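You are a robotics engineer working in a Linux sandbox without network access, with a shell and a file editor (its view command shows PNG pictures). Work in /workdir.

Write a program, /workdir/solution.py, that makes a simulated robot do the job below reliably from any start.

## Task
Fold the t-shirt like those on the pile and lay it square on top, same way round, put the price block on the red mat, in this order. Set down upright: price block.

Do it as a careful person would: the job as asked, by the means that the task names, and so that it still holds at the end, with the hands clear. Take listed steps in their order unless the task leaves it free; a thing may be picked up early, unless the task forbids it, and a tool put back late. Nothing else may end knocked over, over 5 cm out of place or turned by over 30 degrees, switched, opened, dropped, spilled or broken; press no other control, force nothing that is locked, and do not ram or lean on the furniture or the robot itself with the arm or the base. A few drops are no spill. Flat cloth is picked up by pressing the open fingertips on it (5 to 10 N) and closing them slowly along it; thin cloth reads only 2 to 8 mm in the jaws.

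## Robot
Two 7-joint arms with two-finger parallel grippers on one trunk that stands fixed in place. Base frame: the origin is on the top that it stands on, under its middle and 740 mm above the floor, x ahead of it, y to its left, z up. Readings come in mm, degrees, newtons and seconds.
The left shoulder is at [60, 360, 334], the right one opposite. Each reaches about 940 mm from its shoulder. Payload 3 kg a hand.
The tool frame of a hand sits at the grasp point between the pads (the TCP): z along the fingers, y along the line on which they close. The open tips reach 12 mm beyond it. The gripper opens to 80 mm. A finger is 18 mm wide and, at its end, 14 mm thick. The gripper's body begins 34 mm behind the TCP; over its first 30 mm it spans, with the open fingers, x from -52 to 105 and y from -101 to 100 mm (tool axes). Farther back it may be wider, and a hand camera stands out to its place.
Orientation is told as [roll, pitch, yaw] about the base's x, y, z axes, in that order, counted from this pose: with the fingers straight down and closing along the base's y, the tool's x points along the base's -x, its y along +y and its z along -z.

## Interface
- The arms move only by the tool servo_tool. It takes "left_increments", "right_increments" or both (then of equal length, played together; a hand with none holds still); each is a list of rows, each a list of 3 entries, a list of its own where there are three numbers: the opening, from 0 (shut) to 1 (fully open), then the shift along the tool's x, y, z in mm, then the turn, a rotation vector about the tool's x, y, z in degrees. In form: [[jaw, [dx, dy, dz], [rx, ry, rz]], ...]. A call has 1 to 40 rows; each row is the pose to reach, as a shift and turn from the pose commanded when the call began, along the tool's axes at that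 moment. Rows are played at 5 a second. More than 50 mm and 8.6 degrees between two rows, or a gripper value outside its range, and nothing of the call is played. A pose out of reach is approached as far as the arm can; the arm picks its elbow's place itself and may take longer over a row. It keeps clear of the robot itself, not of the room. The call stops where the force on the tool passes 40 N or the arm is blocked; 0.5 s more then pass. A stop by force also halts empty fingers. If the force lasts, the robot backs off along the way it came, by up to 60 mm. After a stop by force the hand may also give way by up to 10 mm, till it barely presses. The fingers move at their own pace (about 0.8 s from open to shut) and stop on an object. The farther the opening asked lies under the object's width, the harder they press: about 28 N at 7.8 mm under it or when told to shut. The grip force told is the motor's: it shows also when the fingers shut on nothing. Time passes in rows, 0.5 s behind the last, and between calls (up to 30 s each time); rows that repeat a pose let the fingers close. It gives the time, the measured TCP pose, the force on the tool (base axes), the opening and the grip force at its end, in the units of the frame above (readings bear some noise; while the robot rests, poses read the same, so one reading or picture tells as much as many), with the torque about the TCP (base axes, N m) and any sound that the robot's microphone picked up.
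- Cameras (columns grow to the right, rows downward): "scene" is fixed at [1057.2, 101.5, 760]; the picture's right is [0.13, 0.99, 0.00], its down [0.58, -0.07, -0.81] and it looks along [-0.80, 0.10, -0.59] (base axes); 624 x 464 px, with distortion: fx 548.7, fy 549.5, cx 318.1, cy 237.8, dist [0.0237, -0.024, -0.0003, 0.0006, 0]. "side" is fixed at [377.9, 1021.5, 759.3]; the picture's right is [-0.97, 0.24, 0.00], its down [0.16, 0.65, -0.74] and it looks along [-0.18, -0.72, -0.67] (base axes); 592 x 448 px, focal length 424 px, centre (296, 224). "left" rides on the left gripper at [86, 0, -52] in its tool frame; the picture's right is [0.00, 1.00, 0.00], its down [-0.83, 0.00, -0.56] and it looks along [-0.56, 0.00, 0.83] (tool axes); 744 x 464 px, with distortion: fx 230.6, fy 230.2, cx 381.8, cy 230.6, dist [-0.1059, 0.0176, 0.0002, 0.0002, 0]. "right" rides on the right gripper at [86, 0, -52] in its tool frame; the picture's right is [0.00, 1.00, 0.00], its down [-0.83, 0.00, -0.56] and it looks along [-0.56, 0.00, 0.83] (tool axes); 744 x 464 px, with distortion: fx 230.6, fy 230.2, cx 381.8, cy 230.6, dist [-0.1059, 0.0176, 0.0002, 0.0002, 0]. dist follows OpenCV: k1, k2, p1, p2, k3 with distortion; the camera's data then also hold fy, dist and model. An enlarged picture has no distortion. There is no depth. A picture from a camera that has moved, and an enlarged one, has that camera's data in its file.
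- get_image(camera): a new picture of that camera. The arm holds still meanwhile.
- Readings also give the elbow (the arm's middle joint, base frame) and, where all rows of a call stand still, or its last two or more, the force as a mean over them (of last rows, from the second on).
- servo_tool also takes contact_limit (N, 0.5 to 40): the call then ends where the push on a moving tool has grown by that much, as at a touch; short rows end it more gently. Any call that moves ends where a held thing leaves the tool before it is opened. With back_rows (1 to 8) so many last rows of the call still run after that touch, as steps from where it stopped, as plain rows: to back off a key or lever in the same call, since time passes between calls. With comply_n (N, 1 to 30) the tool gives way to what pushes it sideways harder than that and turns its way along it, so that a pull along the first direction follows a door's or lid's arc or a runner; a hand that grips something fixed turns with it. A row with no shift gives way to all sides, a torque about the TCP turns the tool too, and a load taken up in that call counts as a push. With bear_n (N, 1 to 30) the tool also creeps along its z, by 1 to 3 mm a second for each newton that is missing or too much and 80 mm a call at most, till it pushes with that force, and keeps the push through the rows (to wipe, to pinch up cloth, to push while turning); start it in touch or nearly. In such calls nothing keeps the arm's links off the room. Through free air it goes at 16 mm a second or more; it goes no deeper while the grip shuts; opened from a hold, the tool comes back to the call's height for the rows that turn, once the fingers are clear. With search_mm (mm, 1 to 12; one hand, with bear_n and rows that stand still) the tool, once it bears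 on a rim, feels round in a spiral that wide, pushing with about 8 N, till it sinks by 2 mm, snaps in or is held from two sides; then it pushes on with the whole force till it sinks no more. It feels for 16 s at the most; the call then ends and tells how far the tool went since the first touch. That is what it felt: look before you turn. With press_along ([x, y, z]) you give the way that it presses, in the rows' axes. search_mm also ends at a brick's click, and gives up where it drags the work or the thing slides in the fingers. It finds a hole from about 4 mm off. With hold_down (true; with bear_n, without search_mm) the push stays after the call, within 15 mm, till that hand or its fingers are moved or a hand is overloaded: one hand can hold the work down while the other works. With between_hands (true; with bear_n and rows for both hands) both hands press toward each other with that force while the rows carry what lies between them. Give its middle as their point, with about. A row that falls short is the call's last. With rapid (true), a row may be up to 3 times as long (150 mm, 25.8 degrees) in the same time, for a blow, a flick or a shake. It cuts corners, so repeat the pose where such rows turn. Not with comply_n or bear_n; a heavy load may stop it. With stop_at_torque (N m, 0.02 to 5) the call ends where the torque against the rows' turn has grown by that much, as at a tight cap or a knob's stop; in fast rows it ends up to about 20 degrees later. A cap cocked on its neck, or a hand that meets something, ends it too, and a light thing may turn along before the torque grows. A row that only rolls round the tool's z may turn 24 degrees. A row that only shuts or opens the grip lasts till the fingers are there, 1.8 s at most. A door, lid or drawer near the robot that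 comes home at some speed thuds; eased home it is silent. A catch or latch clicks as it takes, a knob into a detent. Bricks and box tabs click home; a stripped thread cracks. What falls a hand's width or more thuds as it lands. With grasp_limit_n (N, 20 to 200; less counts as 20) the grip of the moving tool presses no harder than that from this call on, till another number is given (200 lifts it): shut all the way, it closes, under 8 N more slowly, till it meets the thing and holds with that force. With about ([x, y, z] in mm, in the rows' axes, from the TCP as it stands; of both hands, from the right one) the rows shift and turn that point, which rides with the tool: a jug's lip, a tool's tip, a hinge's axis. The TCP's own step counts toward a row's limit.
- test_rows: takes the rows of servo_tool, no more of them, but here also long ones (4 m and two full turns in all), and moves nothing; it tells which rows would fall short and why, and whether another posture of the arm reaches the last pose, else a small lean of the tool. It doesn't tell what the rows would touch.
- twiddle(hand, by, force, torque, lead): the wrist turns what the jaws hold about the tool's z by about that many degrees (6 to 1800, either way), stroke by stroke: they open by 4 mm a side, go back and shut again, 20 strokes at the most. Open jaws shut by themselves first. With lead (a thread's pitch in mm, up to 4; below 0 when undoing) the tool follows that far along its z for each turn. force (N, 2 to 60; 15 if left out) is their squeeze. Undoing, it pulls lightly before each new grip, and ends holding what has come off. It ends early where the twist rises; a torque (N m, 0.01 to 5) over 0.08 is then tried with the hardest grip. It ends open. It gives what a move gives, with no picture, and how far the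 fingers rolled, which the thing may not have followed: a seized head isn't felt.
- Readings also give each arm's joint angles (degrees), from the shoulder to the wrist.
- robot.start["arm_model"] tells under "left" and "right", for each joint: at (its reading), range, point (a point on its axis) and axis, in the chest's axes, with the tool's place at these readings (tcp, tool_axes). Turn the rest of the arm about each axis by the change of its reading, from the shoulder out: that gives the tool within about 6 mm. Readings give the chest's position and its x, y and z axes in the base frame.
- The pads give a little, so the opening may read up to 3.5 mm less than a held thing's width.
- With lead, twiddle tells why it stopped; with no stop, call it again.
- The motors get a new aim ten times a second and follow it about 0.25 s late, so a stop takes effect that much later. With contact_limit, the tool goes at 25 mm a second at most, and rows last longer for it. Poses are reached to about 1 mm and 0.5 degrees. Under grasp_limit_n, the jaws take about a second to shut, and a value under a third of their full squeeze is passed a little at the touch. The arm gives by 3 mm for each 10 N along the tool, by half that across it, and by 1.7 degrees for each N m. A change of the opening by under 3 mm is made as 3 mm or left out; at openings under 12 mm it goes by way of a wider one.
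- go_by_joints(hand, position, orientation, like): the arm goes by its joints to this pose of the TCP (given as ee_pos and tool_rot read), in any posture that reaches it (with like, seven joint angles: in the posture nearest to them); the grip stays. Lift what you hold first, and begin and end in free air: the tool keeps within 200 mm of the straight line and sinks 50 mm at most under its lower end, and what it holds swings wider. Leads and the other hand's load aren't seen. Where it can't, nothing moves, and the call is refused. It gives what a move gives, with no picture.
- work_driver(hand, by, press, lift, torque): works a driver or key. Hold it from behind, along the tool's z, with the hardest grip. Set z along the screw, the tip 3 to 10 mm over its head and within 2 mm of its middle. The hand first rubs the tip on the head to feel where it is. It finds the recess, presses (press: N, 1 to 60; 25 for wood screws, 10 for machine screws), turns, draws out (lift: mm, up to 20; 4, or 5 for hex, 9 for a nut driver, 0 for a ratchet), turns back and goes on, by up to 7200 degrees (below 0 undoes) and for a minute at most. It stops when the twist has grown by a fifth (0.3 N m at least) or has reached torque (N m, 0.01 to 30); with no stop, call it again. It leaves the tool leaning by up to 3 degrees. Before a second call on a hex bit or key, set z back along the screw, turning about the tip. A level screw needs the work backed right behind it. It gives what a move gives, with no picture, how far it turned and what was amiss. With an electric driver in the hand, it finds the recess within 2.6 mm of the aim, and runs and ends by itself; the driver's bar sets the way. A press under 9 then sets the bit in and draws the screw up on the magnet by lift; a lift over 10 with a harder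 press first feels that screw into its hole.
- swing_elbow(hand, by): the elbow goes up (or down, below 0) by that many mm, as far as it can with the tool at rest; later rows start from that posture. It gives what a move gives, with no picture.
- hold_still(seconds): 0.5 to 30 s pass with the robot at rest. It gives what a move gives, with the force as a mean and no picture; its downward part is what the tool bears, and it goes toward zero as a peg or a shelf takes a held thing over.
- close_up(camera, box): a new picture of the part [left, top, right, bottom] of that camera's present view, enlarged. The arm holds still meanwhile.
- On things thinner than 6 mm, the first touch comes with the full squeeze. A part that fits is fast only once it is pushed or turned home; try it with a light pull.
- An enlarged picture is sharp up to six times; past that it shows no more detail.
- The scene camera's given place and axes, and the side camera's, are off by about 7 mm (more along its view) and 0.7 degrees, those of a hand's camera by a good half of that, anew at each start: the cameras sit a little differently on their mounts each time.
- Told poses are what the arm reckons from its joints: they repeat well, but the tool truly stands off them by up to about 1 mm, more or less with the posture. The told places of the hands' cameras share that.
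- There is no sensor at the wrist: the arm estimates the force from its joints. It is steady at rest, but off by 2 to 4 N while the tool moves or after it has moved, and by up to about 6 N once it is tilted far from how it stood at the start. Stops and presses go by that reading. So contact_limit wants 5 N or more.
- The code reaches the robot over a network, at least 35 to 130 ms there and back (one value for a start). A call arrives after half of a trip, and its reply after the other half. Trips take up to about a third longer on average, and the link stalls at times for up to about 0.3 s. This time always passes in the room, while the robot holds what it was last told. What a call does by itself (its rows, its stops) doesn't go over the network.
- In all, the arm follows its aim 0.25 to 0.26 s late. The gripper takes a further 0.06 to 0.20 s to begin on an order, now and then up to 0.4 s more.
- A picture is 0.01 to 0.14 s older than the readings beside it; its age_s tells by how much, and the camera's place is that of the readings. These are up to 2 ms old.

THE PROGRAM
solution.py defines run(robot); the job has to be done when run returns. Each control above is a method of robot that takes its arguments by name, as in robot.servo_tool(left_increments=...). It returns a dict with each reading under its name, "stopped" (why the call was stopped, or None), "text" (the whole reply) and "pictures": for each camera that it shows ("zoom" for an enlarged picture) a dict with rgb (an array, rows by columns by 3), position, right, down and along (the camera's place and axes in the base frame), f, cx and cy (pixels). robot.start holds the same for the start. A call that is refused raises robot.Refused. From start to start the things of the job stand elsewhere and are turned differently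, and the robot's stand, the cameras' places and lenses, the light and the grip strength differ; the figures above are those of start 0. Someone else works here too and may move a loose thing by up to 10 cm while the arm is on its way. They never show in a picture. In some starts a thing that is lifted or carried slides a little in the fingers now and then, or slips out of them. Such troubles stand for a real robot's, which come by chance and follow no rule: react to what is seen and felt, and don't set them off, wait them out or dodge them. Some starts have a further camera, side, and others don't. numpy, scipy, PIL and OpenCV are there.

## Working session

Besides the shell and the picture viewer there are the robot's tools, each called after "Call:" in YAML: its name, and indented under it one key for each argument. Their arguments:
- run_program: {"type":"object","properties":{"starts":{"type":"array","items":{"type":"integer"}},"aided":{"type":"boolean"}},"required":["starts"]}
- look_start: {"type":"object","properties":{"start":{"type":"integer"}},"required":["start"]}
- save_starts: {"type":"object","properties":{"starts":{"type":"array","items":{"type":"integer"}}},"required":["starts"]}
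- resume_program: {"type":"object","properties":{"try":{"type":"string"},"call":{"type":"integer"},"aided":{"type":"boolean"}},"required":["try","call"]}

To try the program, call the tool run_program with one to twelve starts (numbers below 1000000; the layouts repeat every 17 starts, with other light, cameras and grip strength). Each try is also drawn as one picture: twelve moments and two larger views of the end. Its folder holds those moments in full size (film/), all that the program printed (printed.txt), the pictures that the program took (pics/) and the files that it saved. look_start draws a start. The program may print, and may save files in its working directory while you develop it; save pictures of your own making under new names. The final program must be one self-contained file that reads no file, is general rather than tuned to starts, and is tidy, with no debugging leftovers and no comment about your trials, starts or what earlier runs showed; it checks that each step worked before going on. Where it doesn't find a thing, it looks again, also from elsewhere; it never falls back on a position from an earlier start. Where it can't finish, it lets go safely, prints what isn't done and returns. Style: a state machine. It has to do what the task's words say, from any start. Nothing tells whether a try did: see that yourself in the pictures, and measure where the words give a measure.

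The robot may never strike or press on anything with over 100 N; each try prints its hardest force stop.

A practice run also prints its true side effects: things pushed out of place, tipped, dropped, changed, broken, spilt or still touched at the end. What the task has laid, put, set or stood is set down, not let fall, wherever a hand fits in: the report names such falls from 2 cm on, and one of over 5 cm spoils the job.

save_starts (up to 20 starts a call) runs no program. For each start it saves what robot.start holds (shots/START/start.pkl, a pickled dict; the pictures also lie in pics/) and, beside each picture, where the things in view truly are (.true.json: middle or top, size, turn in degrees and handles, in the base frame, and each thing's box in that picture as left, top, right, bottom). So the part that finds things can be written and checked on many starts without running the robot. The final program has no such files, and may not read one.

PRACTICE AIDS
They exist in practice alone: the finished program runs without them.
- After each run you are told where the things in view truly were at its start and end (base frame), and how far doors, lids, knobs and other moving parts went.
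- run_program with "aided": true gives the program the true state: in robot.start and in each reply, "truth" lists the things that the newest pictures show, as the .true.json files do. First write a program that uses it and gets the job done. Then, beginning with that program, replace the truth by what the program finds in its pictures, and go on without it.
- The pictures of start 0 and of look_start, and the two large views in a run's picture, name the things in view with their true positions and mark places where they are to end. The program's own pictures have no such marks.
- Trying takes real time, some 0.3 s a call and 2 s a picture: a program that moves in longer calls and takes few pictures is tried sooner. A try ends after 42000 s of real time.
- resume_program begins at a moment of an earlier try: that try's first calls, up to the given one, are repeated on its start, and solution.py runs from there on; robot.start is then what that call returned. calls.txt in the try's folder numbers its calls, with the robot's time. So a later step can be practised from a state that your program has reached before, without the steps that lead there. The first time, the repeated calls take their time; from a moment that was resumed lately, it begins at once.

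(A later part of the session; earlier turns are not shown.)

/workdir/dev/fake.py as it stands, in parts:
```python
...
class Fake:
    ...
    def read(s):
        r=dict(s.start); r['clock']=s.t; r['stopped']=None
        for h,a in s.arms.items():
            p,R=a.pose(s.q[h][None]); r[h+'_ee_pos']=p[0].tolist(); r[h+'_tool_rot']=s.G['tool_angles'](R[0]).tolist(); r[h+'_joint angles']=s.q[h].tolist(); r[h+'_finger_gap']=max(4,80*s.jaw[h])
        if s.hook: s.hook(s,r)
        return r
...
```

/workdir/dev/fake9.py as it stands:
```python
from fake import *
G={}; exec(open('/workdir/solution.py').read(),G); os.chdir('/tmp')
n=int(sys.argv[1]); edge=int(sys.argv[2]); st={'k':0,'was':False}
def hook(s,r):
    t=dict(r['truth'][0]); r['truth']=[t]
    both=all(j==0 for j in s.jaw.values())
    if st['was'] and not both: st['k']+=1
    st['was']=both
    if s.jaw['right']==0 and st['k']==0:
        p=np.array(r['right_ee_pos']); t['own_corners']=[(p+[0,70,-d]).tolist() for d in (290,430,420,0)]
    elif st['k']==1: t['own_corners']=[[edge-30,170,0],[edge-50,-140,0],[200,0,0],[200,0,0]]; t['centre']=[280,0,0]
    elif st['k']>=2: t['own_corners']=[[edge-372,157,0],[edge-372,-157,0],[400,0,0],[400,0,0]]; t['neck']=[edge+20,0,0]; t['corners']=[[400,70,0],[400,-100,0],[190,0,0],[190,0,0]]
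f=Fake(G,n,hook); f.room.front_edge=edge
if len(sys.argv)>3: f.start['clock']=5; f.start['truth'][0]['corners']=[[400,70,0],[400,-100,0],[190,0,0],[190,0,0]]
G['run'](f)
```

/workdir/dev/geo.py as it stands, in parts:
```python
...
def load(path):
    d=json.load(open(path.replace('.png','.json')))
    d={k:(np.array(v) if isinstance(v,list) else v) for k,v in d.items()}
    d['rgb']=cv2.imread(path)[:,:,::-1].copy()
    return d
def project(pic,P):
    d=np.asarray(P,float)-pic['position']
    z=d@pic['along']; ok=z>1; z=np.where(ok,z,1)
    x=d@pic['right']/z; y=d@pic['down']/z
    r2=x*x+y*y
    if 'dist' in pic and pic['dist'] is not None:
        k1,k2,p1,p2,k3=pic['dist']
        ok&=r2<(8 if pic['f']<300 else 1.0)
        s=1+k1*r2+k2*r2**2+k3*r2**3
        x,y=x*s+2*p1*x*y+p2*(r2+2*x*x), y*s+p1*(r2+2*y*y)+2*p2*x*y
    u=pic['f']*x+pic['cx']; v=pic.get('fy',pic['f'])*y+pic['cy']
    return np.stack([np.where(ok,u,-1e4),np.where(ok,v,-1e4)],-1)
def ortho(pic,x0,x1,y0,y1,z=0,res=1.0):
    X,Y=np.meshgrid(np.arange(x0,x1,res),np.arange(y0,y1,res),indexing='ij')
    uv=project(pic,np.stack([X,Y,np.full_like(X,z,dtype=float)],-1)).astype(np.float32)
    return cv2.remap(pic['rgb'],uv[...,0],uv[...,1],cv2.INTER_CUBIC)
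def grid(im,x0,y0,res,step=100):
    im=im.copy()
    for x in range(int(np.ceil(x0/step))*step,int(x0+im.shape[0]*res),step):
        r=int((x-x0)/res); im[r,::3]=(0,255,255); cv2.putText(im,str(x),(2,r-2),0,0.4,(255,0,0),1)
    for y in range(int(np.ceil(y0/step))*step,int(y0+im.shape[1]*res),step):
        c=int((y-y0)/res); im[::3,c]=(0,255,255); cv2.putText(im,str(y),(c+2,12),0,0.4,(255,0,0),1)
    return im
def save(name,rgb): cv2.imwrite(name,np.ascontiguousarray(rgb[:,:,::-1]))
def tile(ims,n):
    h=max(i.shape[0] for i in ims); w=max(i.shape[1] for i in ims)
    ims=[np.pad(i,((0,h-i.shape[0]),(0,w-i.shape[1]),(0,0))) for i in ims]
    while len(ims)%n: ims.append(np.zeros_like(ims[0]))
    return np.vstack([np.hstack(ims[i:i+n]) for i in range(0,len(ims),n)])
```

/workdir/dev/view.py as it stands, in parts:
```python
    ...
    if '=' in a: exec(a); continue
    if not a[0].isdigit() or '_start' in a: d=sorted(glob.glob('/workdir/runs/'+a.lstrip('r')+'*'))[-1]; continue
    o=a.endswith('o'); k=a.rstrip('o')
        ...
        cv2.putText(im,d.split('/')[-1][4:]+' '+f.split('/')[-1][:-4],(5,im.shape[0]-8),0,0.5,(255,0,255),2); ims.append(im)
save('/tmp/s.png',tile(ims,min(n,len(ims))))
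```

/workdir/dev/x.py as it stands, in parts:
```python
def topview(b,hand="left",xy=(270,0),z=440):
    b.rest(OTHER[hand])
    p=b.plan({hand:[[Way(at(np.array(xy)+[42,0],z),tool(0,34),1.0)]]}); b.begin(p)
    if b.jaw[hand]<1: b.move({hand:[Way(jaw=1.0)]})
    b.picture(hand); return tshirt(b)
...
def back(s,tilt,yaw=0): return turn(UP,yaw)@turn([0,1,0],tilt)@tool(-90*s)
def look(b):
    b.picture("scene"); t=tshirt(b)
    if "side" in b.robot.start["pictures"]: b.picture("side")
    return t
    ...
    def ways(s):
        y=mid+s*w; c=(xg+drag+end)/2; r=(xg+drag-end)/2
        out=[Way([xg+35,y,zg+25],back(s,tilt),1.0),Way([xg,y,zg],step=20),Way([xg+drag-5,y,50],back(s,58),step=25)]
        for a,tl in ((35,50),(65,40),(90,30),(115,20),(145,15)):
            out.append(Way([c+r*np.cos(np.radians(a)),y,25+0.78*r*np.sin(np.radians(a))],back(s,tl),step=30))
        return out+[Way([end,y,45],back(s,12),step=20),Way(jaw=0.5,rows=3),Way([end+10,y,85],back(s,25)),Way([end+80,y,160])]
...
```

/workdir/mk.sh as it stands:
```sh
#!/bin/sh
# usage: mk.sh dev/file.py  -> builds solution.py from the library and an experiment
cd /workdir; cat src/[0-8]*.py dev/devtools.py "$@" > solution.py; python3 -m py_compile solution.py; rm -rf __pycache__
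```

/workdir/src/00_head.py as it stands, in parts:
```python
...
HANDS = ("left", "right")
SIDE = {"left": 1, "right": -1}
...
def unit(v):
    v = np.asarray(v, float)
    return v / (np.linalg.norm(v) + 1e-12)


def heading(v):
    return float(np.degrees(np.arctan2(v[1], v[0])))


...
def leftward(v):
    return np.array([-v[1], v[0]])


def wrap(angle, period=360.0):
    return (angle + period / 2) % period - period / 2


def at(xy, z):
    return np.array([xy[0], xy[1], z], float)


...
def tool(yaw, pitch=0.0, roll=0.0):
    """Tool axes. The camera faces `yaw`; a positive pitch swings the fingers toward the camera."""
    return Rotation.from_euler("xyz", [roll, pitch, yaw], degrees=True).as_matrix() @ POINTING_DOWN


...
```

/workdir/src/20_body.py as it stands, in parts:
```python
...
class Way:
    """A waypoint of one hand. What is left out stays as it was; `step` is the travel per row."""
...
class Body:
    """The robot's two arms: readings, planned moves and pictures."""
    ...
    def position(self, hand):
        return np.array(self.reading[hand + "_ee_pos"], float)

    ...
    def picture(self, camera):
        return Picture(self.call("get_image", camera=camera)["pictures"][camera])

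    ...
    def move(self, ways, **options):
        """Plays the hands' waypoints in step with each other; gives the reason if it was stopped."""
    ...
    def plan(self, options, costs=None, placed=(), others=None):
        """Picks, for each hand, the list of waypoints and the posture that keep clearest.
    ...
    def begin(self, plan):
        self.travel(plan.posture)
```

Call:
run_program:
  starts: [0,10,11,5,1,2]
  aided: true

```text
start 0: the program ran to its end; ended at 134 s after 68 calls; force stops 0; side effects: none; picture: runs/011_start0/film.png
truly, at the start (base frame, mm): yellow t-shirt middle [233.0, -87.0, 26.0], its own corners (two of the hem, then the upper outer ends) [[215.0, -82.0, 1.0], [254.0, -136.0, 1.0], [279.0, -170.0, 5.0], [161.0, -20.0, 1.0]], the middle of its top edge [244.0, -201.0, 1.0], 24% lying open; price block middle [302.0, 683.0, 18.0], turned -17.0 degrees; red mat top [347.0, 515.0, 3.0], turned 90.0 degrees
truly, at the end (base frame, mm): yellow t-shirt middle [240.0, -6.0, 8.0], its own corners (two of the hem, then the upper outer ends) [[75.0, -57.0, 10.0], [120.0, 95.0, 32.0], [300.0, 206.0, 9.0], [347.0, -133.0, 16.0]], the middle of its top edge [440.0, -4.0, 4.0], 64% lying open; price block middle [302.0, 683.0, 18.0], turned -17.0 degrees; red mat top [347.0, 515.0, 3.0], turned 90.0 degrees
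  truth [[215, -82, 1], [254, -136, 1], [279, -170, 5], [161, -20, 1]] [244, -201, 1] 73 0.24
  truth [[215, -82, 1], [254, -136, 1], [279, -170, 5], [161, -20, 1]] [244, -201, 1] 73 0.24
variant 430 24 True
  truth [[215, -82, 1], [254, -136, 1], [279, -170, 5], [161, -20, 1]] [244, -201, 1] 73 0.24
pick 30.91565774177147 {'right': np.int64(0)}
  #10 servo t=16.1 (+2.2, real 31) R [154, -14, 16] [0, 0, 137] F[1, -1, 5] gap 7.0/20.3 
  truth [[322, -65, 436], [438, -105, 276], [387, -158, 273], [368, -99, 678]] [334, -107, 481] 698 0.11
spin 110
  truth [[338, -131, 431], [355, -5, 271], [416, -46, 267], [364, -79, 677]] [375, -110, 475] 697 0.11
  #22 servo t=35.7 (+2.1, real 21) L [417, -46, 278] [0, -80, -120] F[-1, -3, 3] gap 3.7/27.9 
  truth [[406, -187, 171], [381, 101, 123], [396, 199, 427], [394, -179, 427]] [389, 0, 309] 450 0.17
lay -101.57403169166884 {'left': np.int64(1), 'right': np.int64(1)}
  truth [[363, -182, 2], [425, 109, 5], [241, 156, 2], [239, -145, 29]] [282, 3, 6] 59 0.4
hem 19.62769098073673 {'left': np.int64(3), 'right': np.int64(3)}
  #35 servo t=65.5 (+2.6, real 21) L [397, 92, 15] [0, 0, -102] F[0, -1, 8] gap 2.6/28.0 R [345, -154, 15] [0, 0, 78] F[1, 0, 7] gap 1.9/28.2 
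  truth [[524, -145, 420], [515, 149, 434], [481, 157, 110], [481, -176, 131]] [469, -15, 50] 448 0.23
  truth [[121, -154, 16], [101, 129, 10], [352, 223, 8], [368, -155, 16]] [444, -13, -1] 28 0.82
plan 35 {'right': [[0.0, 0.0, -178.0], [0.0, 0.0, -178.0]], 'left': [[0.0, 0.0, 2.0], [0.0, 0.0, 2.0]]}
  #49 servo t=97.2 (+2.0, real 13) L [416, 159, 14] [0, 0, 2] F[-2, 1, 10] gap 0.0/21.7 R [142, 124, 14] [0, 0, -178] F[1, 0, 6] gap 2.6/27.9 
  truth [[117, -145, 16], [129, 63, 43], [300, 206, 9], [370, -147, 15]] [442, 0, 4] 50 0.72
plan 35 {'left': [[0.0, 0.0, -178.0], [0.0, 0.0, -178.0]], 'right': [[0.0, 0.0, -178.0], [0.0, 0.0, -178.0]]}
  #60 servo t=119.9 (+2.0, real 14) L [151, -146, 15] [0, 0, -178] F[0, -1, 6] gap 3.3/27.7 R [427, -164, 12] [0, 0, -178] F[-2, -1, 8] gap 0.0/21.7 
  truth [[78, -55, 9], [120, 94, 32], [300, 206, 9], [347, -133, 16]] [440, -4, 4] 51 0.63
  truth [[75, -57, 10], [120, 95, 32], [300, 206, 9], [347, -133, 16]] [440, -4, 4] 51 0.64

start 10: the program ran to its end; ended at 139 s after 68 calls; force stops 1, the hardest at 40 N; side effects: none; picture: runs/011_start10/film.png
truly, at the start (base frame, mm): yellow t-shirt middle [217.0, -90.0, 26.0], its own corners (two of the hem, then the upper outer ends) [[200.0, -82.0, 1.0], [228.0, -143.0, 1.0], [246.0, -181.0, 5.0], [159.0, -10.0, 1.0]], the middle of its top edge [206.0, -205.0, 1.0], 24% lying open; price block middle [381.0, 722.0, 18.0], turned 26.0 degrees; red mat top [397.0, 565.0, 3.0], turned 90.0 degrees; folded yellow t-shirt middle [105.0, 610.0, 52.0], turned 103.0 degrees; folded yellow t-shirt middle [98.0, 612.0, 31.0], turned 104.0 degrees; folded yellow t-shirt middle [94.0, 603.0, 10.0], turned 102.0 degrees
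truly, at the end (base frame, mm): yellow t-shirt middle [262.0, 29.0, 8.0], its own corners (two of the hem, then the upper outer ends) [[156.0, -67.0, 23.0], [161.0, 123.0, 47.0], [361.0, 201.0, 19.0], [334.0, -150.0, 15.0]], the middle of its top edge [457.0, 16.0, 5.0], 64% lying open; price block middle [381.0, 722.0, 18.0], turned 26.0 degrees; red mat top [397.0, 565.0, 3.0], turned 90.0 degrees
  truth [[200, -82, 1], [228, -143, 1], [246, -181, 5], [159, -10, 1]] [206, -205, 1] 73 0.24
  truth [[200, -82, 1], [228, -143, 1], [246, -181, 5], [159, -10, 1]] [206, -205, 1] 73 0.24
variant 480 24 True
  truth [[200, -82, 1], [228, -143, 1], [246, -181, 5], [159, -10, 1]] [206, -205, 1] 73 0.24
pick 35.0 {'right': np.int64(2)}
  #10 servo t=16.3 (+2.0, real 31) R [154, -3, 17] [0, 0, 171] F[0, 0, 6] gap 7.8/11.7 
  truth [[376, -33, 420], [436, -145, 263], [347, -102, 246], [360, -88, 676]] [328, -83, 455] 698 0.11
spin -134
  truth [[400, -129, 420], [275, -108, 261], [364, -65, 246], [361, -89, 674]] [390, -64, 455] 698 0.1
  #22 servo t=36.7 (+2.3, real 21) L [364, -65, 259] [0, -80, -97] F[1, -2, 2] gap 3.2/23.3 
  truth [[432, -205, 160], [423, 83, 110], [443, 206, 430], [440, -189, 424]] [451, 9, 376] 449 0.16
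lay 35.0 {'left': np.int64(1), 'right': np.int64(1)}
  truth [[424, -206, 4], [450, 66, 2], [272, 164, 16], [245, -208, 23]] [306, 12, 38] 59 0.48
hem 29.831835740032005 {'left': np.int64(3), 'right': np.int64(3)}
  #35 servo t=67.7 (+6.6, real 58) L [424, 46, 16] [0, 0, -95] F[-4, -2, 7] gap 2.9/22.6 R [402, -181, 16] [0, 0, 85] F[2, 0, 7] gap 7.4/3.5 
  truth [[564, -165, 428], [581, 149, 417], [616, 181, 151], [591, -147, 133]] [628, 38, 76] 454 0.18
  truth [[111, -98, 12], [180, 176, 17], [409, 217, 19], [361, -168, 16]] [466, 14, 4] 30 0.81
plan 35 {'right': [[0.0, 0.0, 171.0], [0.0, 0.0, 171.0]], 'left': [[0.0, 0.0, -9.0], [0.0, 0.0, -9.0]]}
  #49 servo t=101.3 (+1.5, real 11) L [477, 148, 12] [0, 0, -9] F[-3, -2, 0] gap 0.0/0.0 R [202, 167, 15] [0, 0, 171] F[0, 1, 2] gap 2.6/23.1 stopped in row 2 (left hand): the force on the tool passed its limit at 40 N (the readings are from after the stop); the commanded pose is now the measured one
  truth [[111, -98, 11], [166, 105, 49], [360, 201, 19], [362, -166, 15]] [460, 20, 6] 51 0.7
plan 35 {'left': [[0.0, 0.0, 171.0], [0.0, 0.0, 171.0]], 'right': [[0.0, 0.0, 171.0], [0.0, 0.0, 171.0]]}
  #60 servo t=123.5 (+1.8, real 12) L [159, -100, 14] [0, 0, 171] F[-2, -1, 6] gap 2.4/23.1 R [425, -172, 12] [0, 0, 171] F[0, 0, 3] gap 0.0/18.5 
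  truth [[162, -38, 32], [161, 124, 47], [361, 201, 19], [334, -150, 15]] [457, 16, 5] 50 0.63
  truth [[156, -67, 23], [161, 123, 47], [361, 201, 19], [334, -150, 15]] [457, 16, 5] 47 0.64

start 11: the program ran to its end; ended at 144 s after 69 calls; force stops 0; side effects: shop tee is still touched; picture: runs/011_start11/film.png
truly, at the start (base frame, mm): yellow t-shirt middle [184.0, -61.0, 26.0], its own corners (two of the hem, then the upper outer ends) [[165.0, -59.0, 1.0], [212.0, -107.0, 1.0], [242.0, -136.0, 5.0], [102.0, -6.0, 1.0]], the middle of its top edge [213.0, -173.0, 1.0], 24% lying open; price block middle [329.0, 719.0, 18.0], turned -167.0 degrees; red mat top [347.0, 565.0, 3.0], turned 90.0 degrees; folded yellow t-shirt middle [168.0, 563.0, 52.0], turned 90.0 degrees; folded yellow t-shirt middle [162.0, 569.0, 31.0], turned 92.0 degrees; folded yellow t-shirt middle [159.0, 564.0, 10.0], turned 89.0 degrees
truly, at the end (base frame, mm): yellow t-shirt middle [216.0, 5.0, 7.0], its own corners (two of the hem, then the upper outer ends) [[46.0, -37.0, 25.0], [86.0, 81.0, 26.0], [298.0, 220.0, 8.0], [265.0, -195.0, 17.0]], the middle of its top edge [416.0, -7.0, 2.0], 67% lying open; price block middle [329.0, 719.0, 18.0], turned -167.0 degrees; red mat top [347.0, 565.0, 3.0], turned 90.0 degrees
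  truth [[165, -59, 1], [212, -107, 1], [242, -136, 5], [102, -6, 1]] [213, -173, 1] 73 0.24
  truth [[165, -59, 1], [212, -107, 1], [242, -136, 5], [102, -6, 1]] [213, -173, 1] 73 0.24
variant 430 12 True
  truth [[165, -59, 1], [212, -107, 1], [242, -136, 5], [102, -6, 1]] [213, -173, 1] 73 0.24
pick -7.884652634622391 {'right': np.int64(0)}
  #10 servo t=16.6 (+2.1, real 32) R [96, -1, 16] [0, 0, 146] F[1, -1, 6] gap 7.0/21.4 
  truth [[333, -57, 430], [439, -92, 272], [415, -140, 265], [370, -95, 678]] [345, -118, 475] 696 0.11
spin 102
  truth [[329, -122, 427], [355, -10, 267], [406, -33, 259], [365, -76, 677]] [387, -103, 470] 697 0.11
  #22 servo t=37.5 (+3.0, real 26) L [407, -33, 271] [0, -80, -120] F[3, -3, 1] gap 3.5/32.4 
  truth [[413, -190, 169], [391, 97, 114], [395, 197, 440], [395, -177, 428]] [389, 3, 308] 453 0.19
lay -1.4475371311448555 {'left': np.int64(1), 'right': np.int64(2)}
  truth [[375, -188, 2], [423, 88, 2], [259, 159, 10], [234, -155, 24]] [271, 6, 6] 49 0.45
hem 18.184282133714333 {'left': np.int64(3), 'right': np.int64(3)}
  #35 servo t=71.7 (+6.6, real 53) L [408, 68, 15] [0, 0, -100] F[-2, 0, 7] gap 7.4/3.7 R [366, -164, 15] [0, 0, 80] F[0, 0, 7] gap 3.5/31.6 
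  truth [[515, -163, 430], [502, 154, 428], [580, 177, 131], [561, -157, 146]] [552, 1, 58] 450 0.15
  truth [[77, -138, 7], [71, 162, 6], [346, 239, 7], [311, -229, 18]] [423, -6, 2] 29 0.88
plan 34 {'right': [[0.0, 0.0, 179.0], [0.0, -15.0, 179.0]], 'left': [[0.0, 0.0, -1.0], [0.0, 0.0, -1.0]]}
  #49 servo t=105.8 (+6.4, real 36) L [387, 169, 14] [0, 0, -1] F[-1, 0, 7] gap 0.0/17.2 R [111, 147, 15] [0, 0, 179] F[0, -1, 7] gap 5.4/5.6 
  truth [[78, -127, 9], [83, 70, 27], [295, 222, 8], [314, -220, 18]] [420, 8, 2] 47 0.76
plan 19 {'left': [[0.0, 0.0, 179.0], [0.0, -15.0, 179.0]], 'right': [[0.0, 0.0, 179.0], [0.0, 0.0, 179.0]]}
  #61 servo t=130.0 (+1.8, real 9) L [107, -124, 15] [0, 0, 179] F[-1, 2, 6] gap 3.2/32.1 R [381, -155, 14] [0, 0, 179] F[0, 1, 6] gap 0.0/23.8 
  truth [[48, -28, 27], [86, 81, 26], [298, 220, 8], [265, -195, 17]] [416, -7, 2] 55 0.67
  truth [[46, -37, 25], [86, 81, 26], [298, 220, 8], [265, -195, 17]] [416, -7, 2] 53 0.67

start 5: the program ran to its end; ended at 143 s after 68 calls; force stops 0; side effects: none; picture: runs/011_start5/film.png
truly, at the start (base frame, mm): yellow t-shirt middle [248.0, -52.0, 26.0], its own corners (two of the hem, then the upper outer ends) [[229.0, -50.0, 1.0], [277.0, -96.0, 1.0], [308.0, -125.0, 5.0], [164.0, 1.0, 1.0]], the middle of its top edge [280.0, -162.0, 1.0], 24% lying open; price block middle [399.0, 756.0, 18.0], turned -127.0 degrees; red mat top [397.0, 565.0, 3.0], turned 90.0 degrees; folded yellow t-shirt middle [177.0, 574.0, 52.0], turned 108.0 degrees; folded yellow t-shirt middle [171.0, 579.0, 31.0], turned 109.0 degrees; folded yellow t-shirt middle [167.0, 570.0, 10.0], turned 106.0 degrees
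truly, at the end (base frame, mm): yellow t-shirt middle [245.0, 34.0, 9.0], its own corners (two of the hem, then the upper outer ends) [[87.0, -1.0, 26.0], [149.0, 113.0, 26.0], [334.0, 227.0, 5.0], [293.0, -167.0, 12.0]], the middle of its top edge [442.0, 26.0, 5.0], 64% lying open; price block middle [399.0, 756.0, 18.0], turned -127.0 degrees; red mat top [397.0, 565.0, 3.0], turned 90.0 degrees
  truth [[229, -50, 1], [277, -96, 1], [308, -125, 5], [164, 1, 1]] [280, -162, 1] 73 0.24
  truth [[229, -50, 1], [277, -96, 1], [308, -125, 5], [164, 1, 1]] [280, -162, 1] 73 0.24
variant 480 12 False
  truth [[229, -50, 1], [277, -96, 1], [308, -125, 5], [164, 1, 1]] [280, -162, 1] 73 0.24
pick 35.0 {'right': np.int64(0)}
  #10 servo t=18.7 (+6.0, real 73) R [158, 6, 16] [0, 0, 148] F[0, 4, 3] gap 7.2/23.7 
  truth [[332, -55, 434], [445, -92, 276], [437, -141, 271], [370, -96, 676]] [355, -125, 476] 696 0.12
spin 97
  truth [[333, -130, 431], [352, -15, 270], [404, -20, 265], [367, -79, 675]] [396, -98, 473] 696 0.11
  #22 servo t=37.9 (+2.4, real 22) L [404, -20, 277] [-1, -80, -119] F[2, 2, -1] gap 3.0/45.5 
  truth [[464, -194, 172], [438, 89, 111], [445, 197, 441], [446, -179, 426]] [444, 4, 314] 453 0.19
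lay 0.0 {'left': np.int64(1), 'right': np.int64(1)}
  truth [[420, -192, 2], [457, 73, 1], [287, 179, 5], [290, -154, 29]] [329, 9, 6] 55 0.45
hem 29.773795382448043 {'left': np.int64(3), 'right': np.int64(3)}
  #35 servo t=73.1 (+6.5, real 55) L [442, 52, 17] [0, 0, -98] F[1, 1, 7] gap 6.0/5.6 R [412, -168, 15] [0, 0, 82] F[-3, 2, 6] gap 3.0/45.2 
  truth [[561, -156, 425], [551, 154, 419], [615, 185, 149], [582, -154, 136]] [630, 35, 84] 451 0.17
  truth [[97, -103, 5], [131, 181, 5], [359, 222, 1], [335, -191, 12]] [447, 30, 2] 35 0.77
plan 35 {'right': [[0.0, 0.0, 176.0], [0.0, 0.0, 176.0]], 'left': [[0.0, 0.0, -4.0], [0.0, 0.0, -4.0]]}
  #49 servo t=105.2 (+2.2, real 17) L [435, 178, 13] [0, 0, -4] F[-1, 1, 8] gap 0.0/33.5 R [158, 172, 16] [0, 0, 176] F[-1, 0, 8] gap 1.8/45.5 
  truth [[96, -103, 5], [149, 105, 18], [333, 227, 5], [335, -191, 12]] [446, 31, 2] 48 0.71
plan 35 {'left': [[0.0, 0.0, 176.0], [0.0, -15.0, 176.0]], 'right': [[0.0, 0.0, 176.0], [0.0, 0.0, 176.0]]}
  #60 servo t=128.3 (+2.8, real 15) L [139, -98, 15] [0, 0, 176] F[2, 1, 6] gap 2.1/45.2 R [412, -146, 12] [0, 0, 176] F[-2, 0, 7] gap 0.0/34.7 
  truth [[87, 7, 24], [149, 113, 26], [334, 227, 5], [293, -167, 12]] [442, 27, 4] 58 0.63
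  truth [[87, -1, 26], [149, 113, 26], [334, 227, 5], [293, -167, 12]] [442, 26, 5] 58 0.64

start 1: the program ran to its end; ended at 132 s after 68 calls; force stops 2, the hardest at 43 N; side effects: none; picture: runs/011_start1/film.png
truly, at the start (base frame, mm): yellow t-shirt middle [241.0, 34.0, 26.0], its own corners (two of the hem, then the upper outer ends) [[223.0, 40.0, 1.0], [257.0, -17.0, 1.0], [280.0, -53.0, 5.0], [174.0, 107.0, 1.0]], the middle of its top edge [242.0, -81.0, 1.0], 24% lying open; price block middle [311.0, 762.0, 18.0], turned -114.0 degrees; red mat top [347.0, 565.0, 3.0], turned 90.0 degrees; folded yellow t-shirt middle [192.0, 558.0, 52.0], turned 96.0 degrees; folded yellow t-shirt middle [185.0, 559.0, 31.0], turned 97.0 degrees; folded yellow t-shirt middle [180.0, 554.0, 10.0], turned 94.0 degrees
truly, at the end (base frame, mm): yellow t-shirt middle [231.0, 7.0, 9.0], its own corners (two of the hem, then the upper outer ends) [[78.0, -19.0, 9.0], [87.0, 97.0, 40.0], [318.0, 207.0, 10.0], [324.0, -127.0, 17.0]], the middle of its top edge [426.0, -3.0, 10.0], 62% lying open; price block middle [311.0, 762.0, 18.0], turned -114.0 degrees; red mat top [347.0, 565.0, 3.0], turned 90.0 degrees
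  truth [[223, 40, 1], [257, -17, 1], [280, -53, 5], [174, 107, 1]] [242, -81, 1] 73 0.24
  truth [[223, 40, 1], [257, -17, 1], [280, -53, 5], [174, 107, 1]] [242, -81, 1] 73 0.24
variant 430 24 False
  truth [[223, 40, 1], [257, -17, 1], [280, -53, 5], [174, 107, 1]] [242, -81, 1] 73 0.24
pick 35.0 {'right': np.int64(0)}
  #10 servo t=15.6 (+2.0, real 30) R [169, 114, 15] [0, 0, 132] F[-2, -1, 3] gap 6.8/23.9 
  truth [[333, -45, 434], [428, -102, 271], [405, -150, 265], [370, -99, 677]] [339, -118, 475] 696 0.11
spin 108
  truth [[330, -128, 426], [362, -14, 265], [415, -33, 259], [368, -81, 676]] [392, -107, 469] 697 0.11
  #22 servo t=35.1 (+1.8, real 17) L [415, -32, 271] [0, -80, -120] F[0, 0, 0] gap 3.4/35.0 
  truth [[410, -186, 165], [385, 102, 118], [395, 198, 443], [398, -180, 426]] [388, 2, 313] 456 0.19
lay 0.0 {'left': np.int64(1), 'right': np.int64(1)}
  truth [[381, -183, 2], [430, 97, 3], [289, 174, 11], [238, -147, 26]] [268, 2, 6] 57 0.43
hem 18.70433327756615 {'left': np.int64(3), 'right': np.int64(3)}
  #35 servo t=64.8 (+2.6, real 21) L [403, 78, 16] [0, 0, -100] F[-1, -2, 7] gap 2.7/35.2 R [361, -158, 15] [0, 0, 80] F[0, -1, 6] gap 2.3/35.0 
  truth [[533, -135, 423], [518, 155, 417], [564, 176, 126], [561, -149, 137]] [562, 5, 53] 446 0.15
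  truth [[113, -135, 7], [92, 157, 11], [358, 213, 10], [360, -138, 17]] [436, 6, 5] 28 0.8
plan 35 {'right': [[0.0, 0.0, -178.0], [0.0, 0.0, -178.0]], 'left': [[0.0, 0.0, 2.0], [0.0, 0.0, 2.0]]}
  #49 servo t=96.0 (+1.0, real 6) L [408, 182, 12] [0, 0, 2] F[0, 1, -1] gap 16.0/0.0 R [133, 148, 14] [0, 0, -179] F[0, -1, 1] gap 16.3/0.2 stopped in row 1 (left hand): the force on the tool passed its limit at 40 N (the readings are from after the stop); the commanded pose is now the measured one
  truth [[110, -132, 8], [87, 86, 39], [320, 207, 10], [360, -137, 17]] [435, 7, 5] 49 0.72
plan 33 {'left': [[0.0, 0.0, -178.0], [0.0, 0.0, -178.0]], 'right': [[0.0, 0.0, -178.0], [0.0, 0.0, -178.0]]}
  #60 servo t=117.5 (+1.6, real 11) L [141, -123, 15] [0, 0, -178] F[-1, 0, 1] gap 3.0/34.4 R [417, -142, 12] [0, 0, -178] F[-1, -2, 2] gap 1.9/0.1 stopped in row 2 (right hand): the force on the tool passed its limit at 43 N (the readings are from after the stop); the commanded pose is now the measured one
  truth [[79, -18, 8], [87, 97, 40], [318, 207, 10], [324, -127, 17]] [426, -3, 11] 56 0.61
  truth [[78, -19, 9], [87, 97, 40], [318, 207, 10], [324, -127, 17]] [426, -3, 10] 52 0.62

start 2: the program ran to its end; ended at 141 s after 69 calls; force stops 0; side effects: shop tee is still touched; picture: runs/011_start2/film.png
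truly, at the start (base frame, mm): yellow t-shirt middle [146.0, 8.0, 26.0], its own corners (two of the hem, then the upper outer ends) [[132.0, 21.0, 1.0], [140.0, -46.0, 1.0], [146.0, -87.0, 5.0], [115.0, 102.0, 1.0]], the middle of its top edge [100.0, -98.0, 1.0], 24% lying open; price block middle [277.0, 688.0, 18.0], turned -33.0 degrees; red mat top [347.0, 565.0, 3.0], turned 90.0 degrees; folded yellow t-shirt middle [64.0, 597.0, 52.0], turned 91.0 degrees; folded yellow t-shirt middle [58.0, 603.0, 31.0], turned 92.0 degrees; folded yellow t-shirt middle [55.0, 599.0, 10.0], turned 89.0 degrees
truly, at the end (base frame, mm): yellow t-shirt middle [235.0, 9.0, 11.0], its own corners (two of the hem, then the upper outer ends) [[50.0, -37.0, 11.0], [75.0, 96.0, 34.0], [367.0, 73.0, 20.0], [342.0, 5.0, 18.0]], the middle of its top edge [434.0, -3.0, 2.0], 49% lying open; price block middle [277.0, 688.0, 18.0], turned -33.0 degrees; red mat top [347.0, 565.0, 3.0], turned 90.0 degrees
  truth [[132, 21, 1], [140, -46, 1], [146, -87, 5], [115, 102, 1]] [100, -98, 1] 73 0.24
  truth [[132, 21, 1], [140, -46, 1], [146, -87, 5], [115, 102, 1]] [100, -98, 1] 73 0.24
variant 430 12 False
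  truth [[132, 21, 1], [140, -46, 1], [146, -87, 5], [115, 102, 1]] [100, -98, 1] 73 0.24
pick 23.119100617626387 {'right': np.int64(0)}
  #10 servo t=15.4 (+2.1, real 32) R [113, 110, 16] [0, 0, 108] F[0, -1, 2] gap 7.4/17.8 
  truth [[322, -62, 432], [423, -120, 272], [346, -151, 269], [365, -100, 678]] [328, -92, 480] 696 0.11
spin -166
  truth [[401, -104, 424], [282, -67, 267], [352, -25, 262], [355, -77, 676]] [387, -80, 471] 697 0.11
  #22 servo t=36.0 (+2.0, real 19) L [350, -25, 275] [-1, -80, -81] F[-1, -4, 0] gap 2.3/24.4 
  truth [[395, -186, 166], [387, 104, 123], [389, 200, 450], [384, -177, 426]] [402, 0, 303] 461 0.19
lay 21.796331631862415 {'left': np.int64(1), 'right': np.int64(1)}
  truth [[360, -184, 3], [426, 98, 3], [230, 173, 9], [228, -136, 38]] [287, 3, 7] 64 0.43
hem 16.727757114907888 {'left': np.int64(3), 'right': np.int64(3)}
  #35 servo t=65.9 (+6.5, real 64) L [410, 78, 15] [0, 0, -103] F[1, -1, 7] gap 6.4/3.0 R [354, -160, 15] [0, 0, 77] F[0, -1, 7] gap 6.4/4.3 
  truth [[527, -140, 440], [504, 150, 432], [567, 168, 108], [542, -166, 118]] [554, 1, 38] 447 0.15
  truth [[100, -147, 17], [58, 141, 12], [360, 218, 6], [365, -160, 9]] [438, 4, 2] 32 0.84
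plan 26 {'right': [[0.0, 0.0, -175.0], [0.0, -15.0, -175.0]], 'left': [[0.0, 0.0, 5.0], [0.0, 0.0, 5.0]]}
  #49 servo t=98.1 (+2.2, real 14) L [375, 183, 14] [0, 0, 5] F[0, -1, 5] gap 1.6/22.1 R [103, 135, 14] [0, 0, -175] F[0, -2, 5] gap 3.0/24.1 
  truth [[90, -137, 18], [76, 78, 39], [370, 76, 18], [362, -157, 9]] [434, 9, 4] 48 0.65
plan 34 {'left': [[0.0, 0.0, -175.0], [0.0, -15.0, -175.0]], 'right': [[0.0, 0.0, -175.0], [0.0, 0.0, -175.0]]}
  #61 servo t=127.0 (+6.4, real 31) L [125, -135, 14] [0, 0, -175] F[0, 1, 9] gap 6.0/3.9 R [402, -138, 14] [0, 0, -175] F[0, 1, 7] gap 1.8/19.6 
  truth [[50, -37, 10], [75, 96, 34], [367, 73, 20], [342, 3, 21]] [435, -1, 2] 56 0.47
  truth [[50, -37, 11], [75, 96, 34], [367, 73, 20], [342, 5, 18]] [434, -3, 2] 54 0.49
```

```bash
cd /workdir/dev && cat > tops.py <<'E'
"""tops.py RUN [k=v]: the straight-down wrist pictures of each start of a run, as top views"""
import sys,glob
from geo import *
res=2.0; box=(0,540,-290,290); sel=None; n=None; z=0; only=None
for a in sys.argv[2:]: exec(a)
rows=[]
for d in sorted(glob.glob('/workdir/runs/'+sys.argv[1]+'_*')):
    if only and int(d.split('start')[-1]) not in only: continue
    fs=[f for f in sorted(glob.glob(d+'/pics/*_left.png')+glob.glob(d+'/pics/*_right.png'))]
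    ps=[(f,load(f)) for f in fs]; ps=[(f,p) for f,p in ps if p['along'][2]<-0.98 and abs(p['position'][1])<150]
    if sel: ps=[ps[i] for i in sel if -len(ps)<=i<len(ps)]
    ims=[]
    for f,p in ps:
        im=grid(ortho(p,*box,z,res),box[0],box[2],res); cv2.putText(im,d.split('start')[-1]+' '+f.split('/')[-1][:3],(5,im.shape[0]-8),0,0.5,(255,0,255),2); ims.append(im)
    rows.append(ims)
m=max(map(len,rows))
save('/tmp/s.png',tile([im for r in rows for im in r+[np.zeros((2,2,3),np.uint8)]*(m-len(r))],n or m))
E
python3 tops.py 011 'sel=[1,2,3]' n=6
```

```text
(no output)
```

View /tmp/s.png

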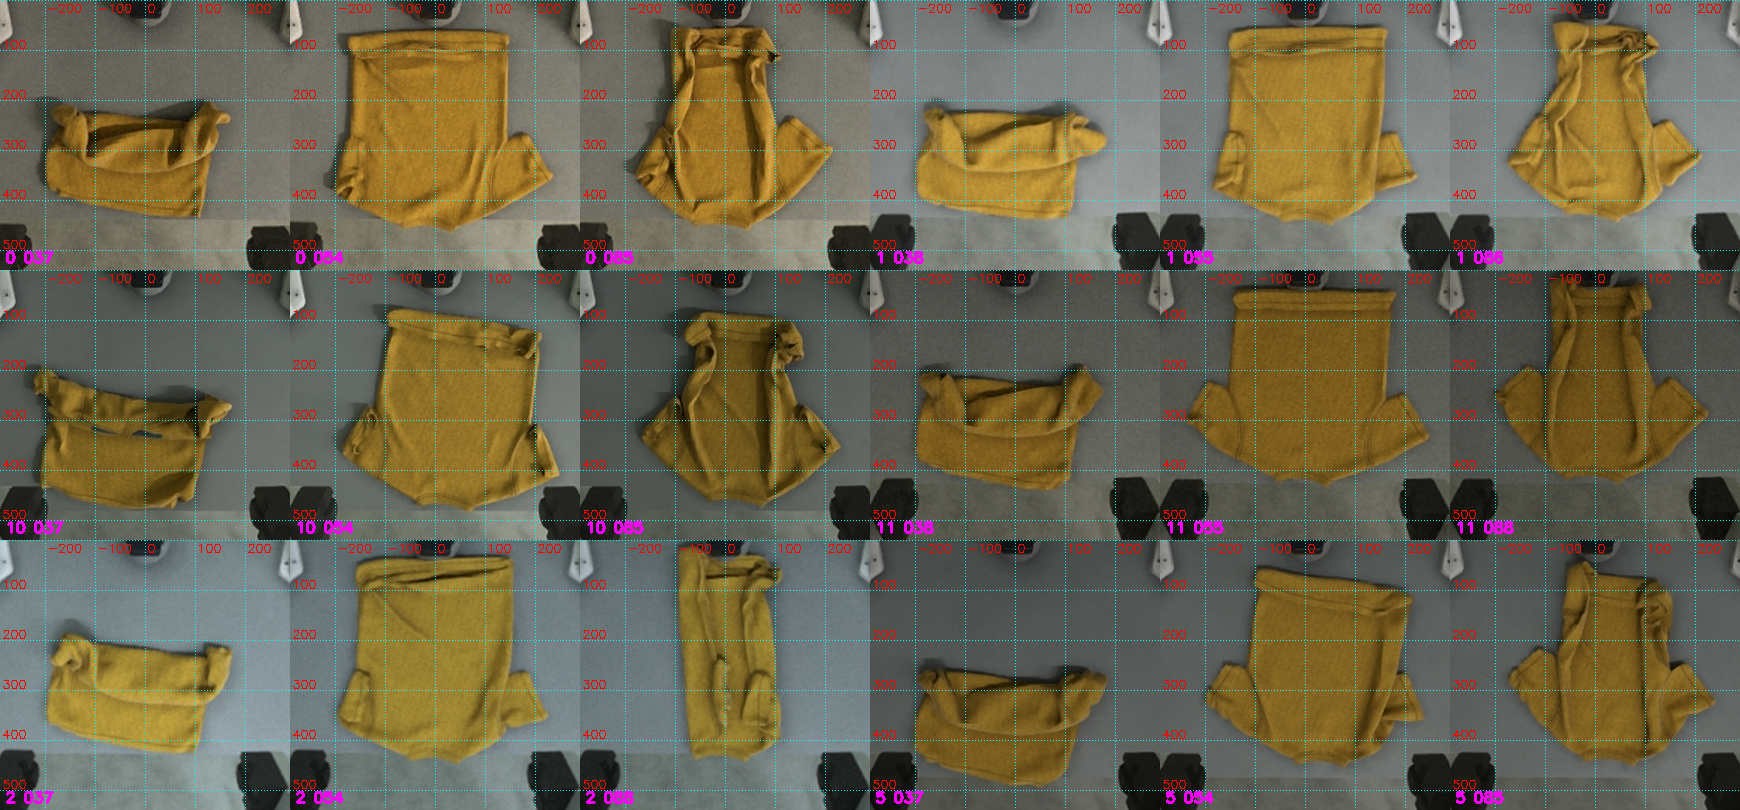

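```bash
cd /workdir && cat > dev/devtools.py <<'E'
import time, pickle, builtins
def print(*a,**k):
    with open("dev.txt","a") as f: builtins.print(*a,file=f)
class Logged:
    def __init__(self, robot):
        self._r = robot; self.start = robot.start; self.Refused = robot.Refused; self.n=0; self.t=robot.start["clock"]
    def __getattr__(self, name):
        def call(**kw):
            t=time.time()
            r = getattr(self._r, name)(**kw)
            self.n+=1
            with open("log.pkl", "ab") as f: pickle.dump((name, kw, {k: v for k, v in r.items() if k != "pictures"}), f)
            if "clock" in r and name not in ("get_image","close_up"):
                hs=[h for h in HANDS if h+"_increments" in kw or kw.get("hand")==h]
                print("  #%d %s t=%.0f (+%.1f, real %.0f)"%(self.n,name[:5],r["clock"],r["clock"]-self.t,time.time()-t), *["%s %s %s F%s gap %s/%s"%(h[0].upper(),np.round(r[h+"_ee_pos"]).astype(int).tolist(),np.round(r[h+"_tool_rot"]).astype(int).tolist(),np.round(r[h+"_contact_force"]).astype(int).tolist(),r[h+"_finger_gap"],r[h+"_grip_force"]) for h in hs], "STOP "+r["stopped"] if r["stopped"] else "")
            self.t=r.get("clock",self.t)
            return r
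        return call
def tshirt(b):
    t=[t for t in b.reading["truth"] if t["name"]=="yellow t-shirt"][0]
    print("  truth",*[np.array(t[k]).astype(int).tolist() for k in ("own_corners","neck","top_z")],t["lies_open"])
    return t
E
cat > dev/e10.py <<'E'
def hemlay2(b,t,edge,mode):
    c=np.array(t["own_corners"])[:2,:2]; c=c[np.argsort(-c[:,1])]
    u=unit(c[0]-c[1]); n=leftward(u)
    if n@(np.array(t["centre"][:2])-c[0])<0: n=-n
    a=wrap(heading(u)-90); opts={}; costs={}; hx=edge-365
    for h,s in SIDE.items():
        k=c[0 if s>0 else 1]; opts[h]=[]; costs[h]=[]
        for tl in (15,25,35):
            if mode=="along":
                g=k-s*20*u+11*n; y=s*128; R=tool(0); G=tool(a,20); T=tool(0,tl); zt=22; g2=g-s*8*u
                tail=[Way([hx,y,20],T,step=25),Way(jaw=0.35,rows=3),Way([hx+5,y,55],tool(0,40)),Way([hx+140,y,130])]
            else:
                g=g2=k-s*24*u+10*n; y=s*134; R=back(s,0); G=back(s,20,a); T=back(s,tl); zt=30
                tail=[Way([hx+8,y,18+0.25*tl],T,step=25),Way([hx+8,y,22+0.45*tl],jaw=0.5,rows=3),Way([hx-32,y,22+0.45*tl],step=15),Way([hx-25,y,62],back(s,40)),Way([hx+140,y,130])]
            ws=[Way(at(g,84),G,0.45),Way(at(g2,zt)),Way([edge-70,(y+g[1])/2,180]),Way([edge-90,y,330],R),Way([edge-40,y,470]),Way([edge+70,y,450]),
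                Way([edge+60,y,250]),Way([edge+10,y,80]),Way([edge-100,y,45],T,step=35)]+tail
            opts[h].append(ws); costs[h].append(0.2*tl)
    p=b.plan(opts,costs); print("hem",p.clearance,p.option); b.begin(p)
    b.move({h:[Way(at(w[0].position,zt+20),jaw=0.45),Way(at(w[0].position,zt),step=20)] for h,w in p.ways.items()})
    b.move({h:[Way(rows=5)] for h in HANDS},bear_n=7)
    b.move({h:[Way(b.position(h)+at(w[1].position-w[0].position,0)*f,jaw=j) for f,j in ((0.5,0.22),(1,0))] for h,w in p.ways.items()},bear_n=7)
    b.picture("left"); b.picture("right")
    b.move({h:w_[2:6] for h,w_ in p.ways.items()}); look(b)
    b.move({h:w_[6:10] for h,w_ in p.ways.items()}); look(b); b.picture("left")
    b.move({h:w_[10:] for h,w_ in p.ways.items()})
    return topview(b)
def run(robot):
    robot=Logged(robot); b=Body(robot); edge=b.room.front_edge=430
    hemlay2(b,tshirt(b),edge,MODE)
E
python3 - <<'E'
s=open('dev/fake9.py').read()
s=s.replace("os.chdir('/tmp')","os.chdir('/tmp'); G['print']=print")
s=s.replace("if len(sys.argv)>3: f.start","if len(sys.argv)>3: st['k']=int(sys.argv[3]); hook(f,f.start); f.start")
open('dev/fake9.py','w').write(s)
E
for m in across along; do echo "MODE='$m'" > /tmp/m.py; ./mk.sh dev/x.py dev/e10.py /tmp/m.py; (cd dev; python3 fake9.py 11 430 1 | grep -v -e truth -e '#'); done; sed -n 26,33p runs/011_start11/calls.txt
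```

```text
hem 4.300753388245965 {'left': np.int64(0), 'right': np.int64(0)}
     !! clearance {'left': 4, 'right': 4, 'between': 78}
hem 10.994510048225266 {'left': np.int64(0), 'right': np.int64(0)}
26 46.1 s servo_tool
27 51.5 s go_by_joints
28 55.6 s go_by_joints
29 56.7 s servo_tool
30 56.8 s get_image
31 60.1 s go_by_joints
32 62.1 s go_by_joints
33 63.8 s servo_tool
```

```bash
cd /workdir && tail -2 solution.py
```

```text
    hemlay2(b,tshirt(b),edge,MODE)
MODE='along'
```

Call:
resume_program:
  try: "011_start11"
  call: 30
  aided: true

```text
start 11: the program ran to its end; ended at 87 s after 17 calls; force stops 0; side effects: shop tee is still touched; picture: runs/012_start11/film.png
truly, at the start (base frame, mm): yellow t-shirt middle [184.0, -61.0, 26.0], its own corners (two of the hem, then the upper outer ends) [[165.0, -59.0, 1.0], [212.0, -107.0, 1.0], [242.0, -136.0, 5.0], [102.0, -6.0, 1.0]], the middle of its top edge [213.0, -173.0, 1.0], 24% lying open; price block middle [329.0, 719.0, 18.0], turned -167.0 degrees; red mat top [347.0, 565.0, 3.0], turned 90.0 degrees; folded yellow t-shirt middle [168.0, 563.0, 52.0], turned 90.0 degrees; folded yellow t-shirt middle [162.0, 569.0, 31.0], turned 92.0 degrees; folded yellow t-shirt middle [159.0, 564.0, 10.0], turned 89.0 degrees
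truly, at the end (base frame, mm): yellow t-shirt middle [222.0, -7.0, 5.0], its own corners (two of the hem, then the upper outer ends) [[98.0, -144.0, 11.0], [96.0, 132.0, 10.0], [341.0, 162.0, 19.0], [314.0, -175.0, 25.0]], the middle of its top edge [414.0, -14.0, 2.0], 81% lying open; price block middle [329.0, 719.0, 18.0], turned -167.0 degrees; red mat top [347.0, 565.0, 3.0], turned 90.0 degrees
```

```bash
cd /workdir && echo "MODE='across'" > /tmp/m.py; ./mk.sh dev/x.py dev/e10.py /tmp/m.py
```

```text
(no output)
```

Call:
resume_program:
  try: "011_start11"
  call: 30
  aided: true

```text
start 11: the program ran to its end; ended at 92 s after 17 calls; force stops 0; side effects: none; picture: runs/013_start11/film.png
truly, at the start (base frame, mm): yellow t-shirt middle [184.0, -61.0, 26.0], its own corners (two of the hem, then the upper outer ends) [[165.0, -59.0, 1.0], [212.0, -107.0, 1.0], [242.0, -136.0, 5.0], [102.0, -6.0, 1.0]], the middle of its top edge [213.0, -173.0, 1.0], 24% lying open; price block middle [329.0, 719.0, 18.0], turned -167.0 degrees; red mat top [347.0, 565.0, 3.0], turned 90.0 degrees; folded yellow t-shirt middle [168.0, 563.0, 52.0], turned 90.0 degrees; folded yellow t-shirt middle [162.0, 569.0, 31.0], turned 92.0 degrees; folded yellow t-shirt middle [159.0, 564.0, 10.0], turned 89.0 degrees
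truly, at the end (base frame, mm): yellow t-shirt middle [252.0, 19.0, 4.0], its own corners (two of the hem, then the upper outer ends) [[84.0, -142.0, 4.0], [80.0, 160.0, 22.0], [370.0, 184.0, 21.0], [375.0, -112.0, 19.0]], the middle of its top edge [451.0, 23.0, -5.0], 84% lying open; price block middle [329.0, 719.0, 18.0], turned -167.0 degrees; red mat top [347.0, 565.0, 3.0], turned 90.0 degrees
```

```bash
cd /workdir && for r in 012 013; do grep -v go_by runs/${r}_*/dev.txt | cut -c1-170 | head -14; ls runs/${r}_*/pics | grep png | tr '\n' ' '; done
```

```text
  truth [[375, -188, 2], [423, 88, 2], [259, 159, 10], [234, -155, 24]] [271, 6, 6] 49 0.45
hem 10.469566436877898 {'left': np.int64(0), 'right': np.int64(0)}
  #3 servo t=64 (+2.1, real 7) L [409, 70, 22] [0, 20, -10] F[-1, -1, -1] gap 35.5/0.0 R [368, -167, 21] [0, 20, -10] F[-2, 1, 2] gap 36.2/0.0 
  #4 servo t=66 (+1.5, real 12) L [408, 70, 18] [0, 20, -10] F[-1, 1, 8] gap 35.8/0.7 R [366, -166, 18] [0, 20, -10] F[0, -2, 7] gap 36.2/0.5 
  #5 servo t=67 (+1.3, real 12) L [409, 68, 18] [0, 20, -9] F[-2, -2, 2] gap 4.2/6.8 R [368, -164, 18] [0, 20, -11] F[-1, 0, 3] gap 3.5/16.5 STOP stopped in row 2 (right 
  #8 servo t=71 (+3.7, real 26) L [499, 127, 450] [0, 0, 0] F[-1, -6, -1] gap 4.8/8.7 R [499, -125, 450] [0, 0, 0] F[1, 6, 0] gap 3.2/32.2 
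  truth [[526, -129, 429], [522, 124, 423], [565, 136, 141], [539, -170, 144]] [542, 1, 66] 464 0.15
  #10 servo t=77 (+6.0, real 42) L [66, 127, 20] [0, 15, 0] F[2, -6, 3] gap 4.8/8.3 R [65, -126, 20] [0, 15, 0] F[0, 5, 3] gap 3.2/31.4 
  truth [[92, -140, 14], [94, 131, 8], [342, 162, 20], [316, -175, 25]] [415, -14, 2] 33 0.8
  #13 servo t=81 (+4.3, real 28) L [205, 129, 129] [0, 40, 0] F[-2, -2, -2] gap 27.8/0.1 R [205, -129, 129] [0, 40, 0] F[-1, 0, 2] gap 28.2/0.0 
  #16 servo t=87 (+1.1, real 5) L [312, 0, 440] [0, 34, 0] F[-1, 0, -2] gap 79.4/0.0 
  truth [[98, -144, 11], [96, 132, 10], [341, 162, 19], [314, -175, 25]] [414, -14, 2] 33 0.81
040_left.png 047_left.png 048_right.png 051_scene.png 054_scene.png 055_left.png 061_left.png   truth [[375, -188, 2], [423, 88, 2], [259, 159, 10], [234, -155, 24]] [271, 6, 6] 49 0.45
hem 4.33534817277328 {'left': np.int64(0), 'right': np.int64(0)}
  #3 servo t=66 (+2.2, real 8) L [409, 66, 30] [-20, 0, -100] F[-1, 0, 0] gap 35.5/0.2 R [369, -163, 30] [20, 0, 80] F[-2, -1, 1] gap 36.2/0.1 
  #4 servo t=67 (+1.6, real 11) L [407, 66, 23] [-20, 0, -100] F[0, 1, 7] gap 35.5/0.1 R [367, -162, 24] [20, 0, 80] F[0, 1, 8] gap 35.8/0.1 
  #5 servo t=69 (+2.0, real 15) L [405, 67, 18] [-20, 0, -100] F[-1, 0, 8] gap 3.2/29.9 R [366, -162, 19] [20, 0, 80] F[1, 0, 7] gap 1.9/32.7 
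  #8 servo t=73 (+3.7, real 26) L [501, 133, 447] [0, 0, -90] F[-1, -2, 0] gap 3.2/29.9 R [502, -132, 447] [1, 0, 90] F[-2, 3, 0] gap 1.9/31.9 
  truth [[530, -142, 425], [523, 154, 417], [579, 162, 117], [554, -156, 126]] [557, 17, 42] 443 0.16
  #10 servo t=78 (+5.5, real 38) L [72, 136, 21] [-15, 0, -90] F[0, -3, 2] gap 3.2/28.5 R [72, -135, 22] [15, 0, 90] F[0, 3, 2] gap 1.9/32.6 
  truth [[97, -149, 10], [93, 168, 6], [369, 183, 20], [376, -112, 19]] [451, 24, -5] 30 0.82
  #13 servo t=84 (+5.8, real 32) L [204, 135, 128] [-40, 0, -90] F[-1, -2, -2] gap 40.0/0.2 R [205, -134, 129] [40, 0, 90] F[-4, 0, 2] gap 40.0/0.1 
  #16 servo t=92 (+1.2, real 1) L [312, 0, 440] [0, 34, 0] F[-1, -1, -1] gap 80.0/0.1 
  truth [[84, -142, 4], [80, 160, 22], [370, 184, 21], [375, -112, 19]] [451, 23, -5] 30 0.84
041_left.png 049_left.png 050_right.png 052_scene.png 055_scene.png 056_left.png 063_left.png 
```

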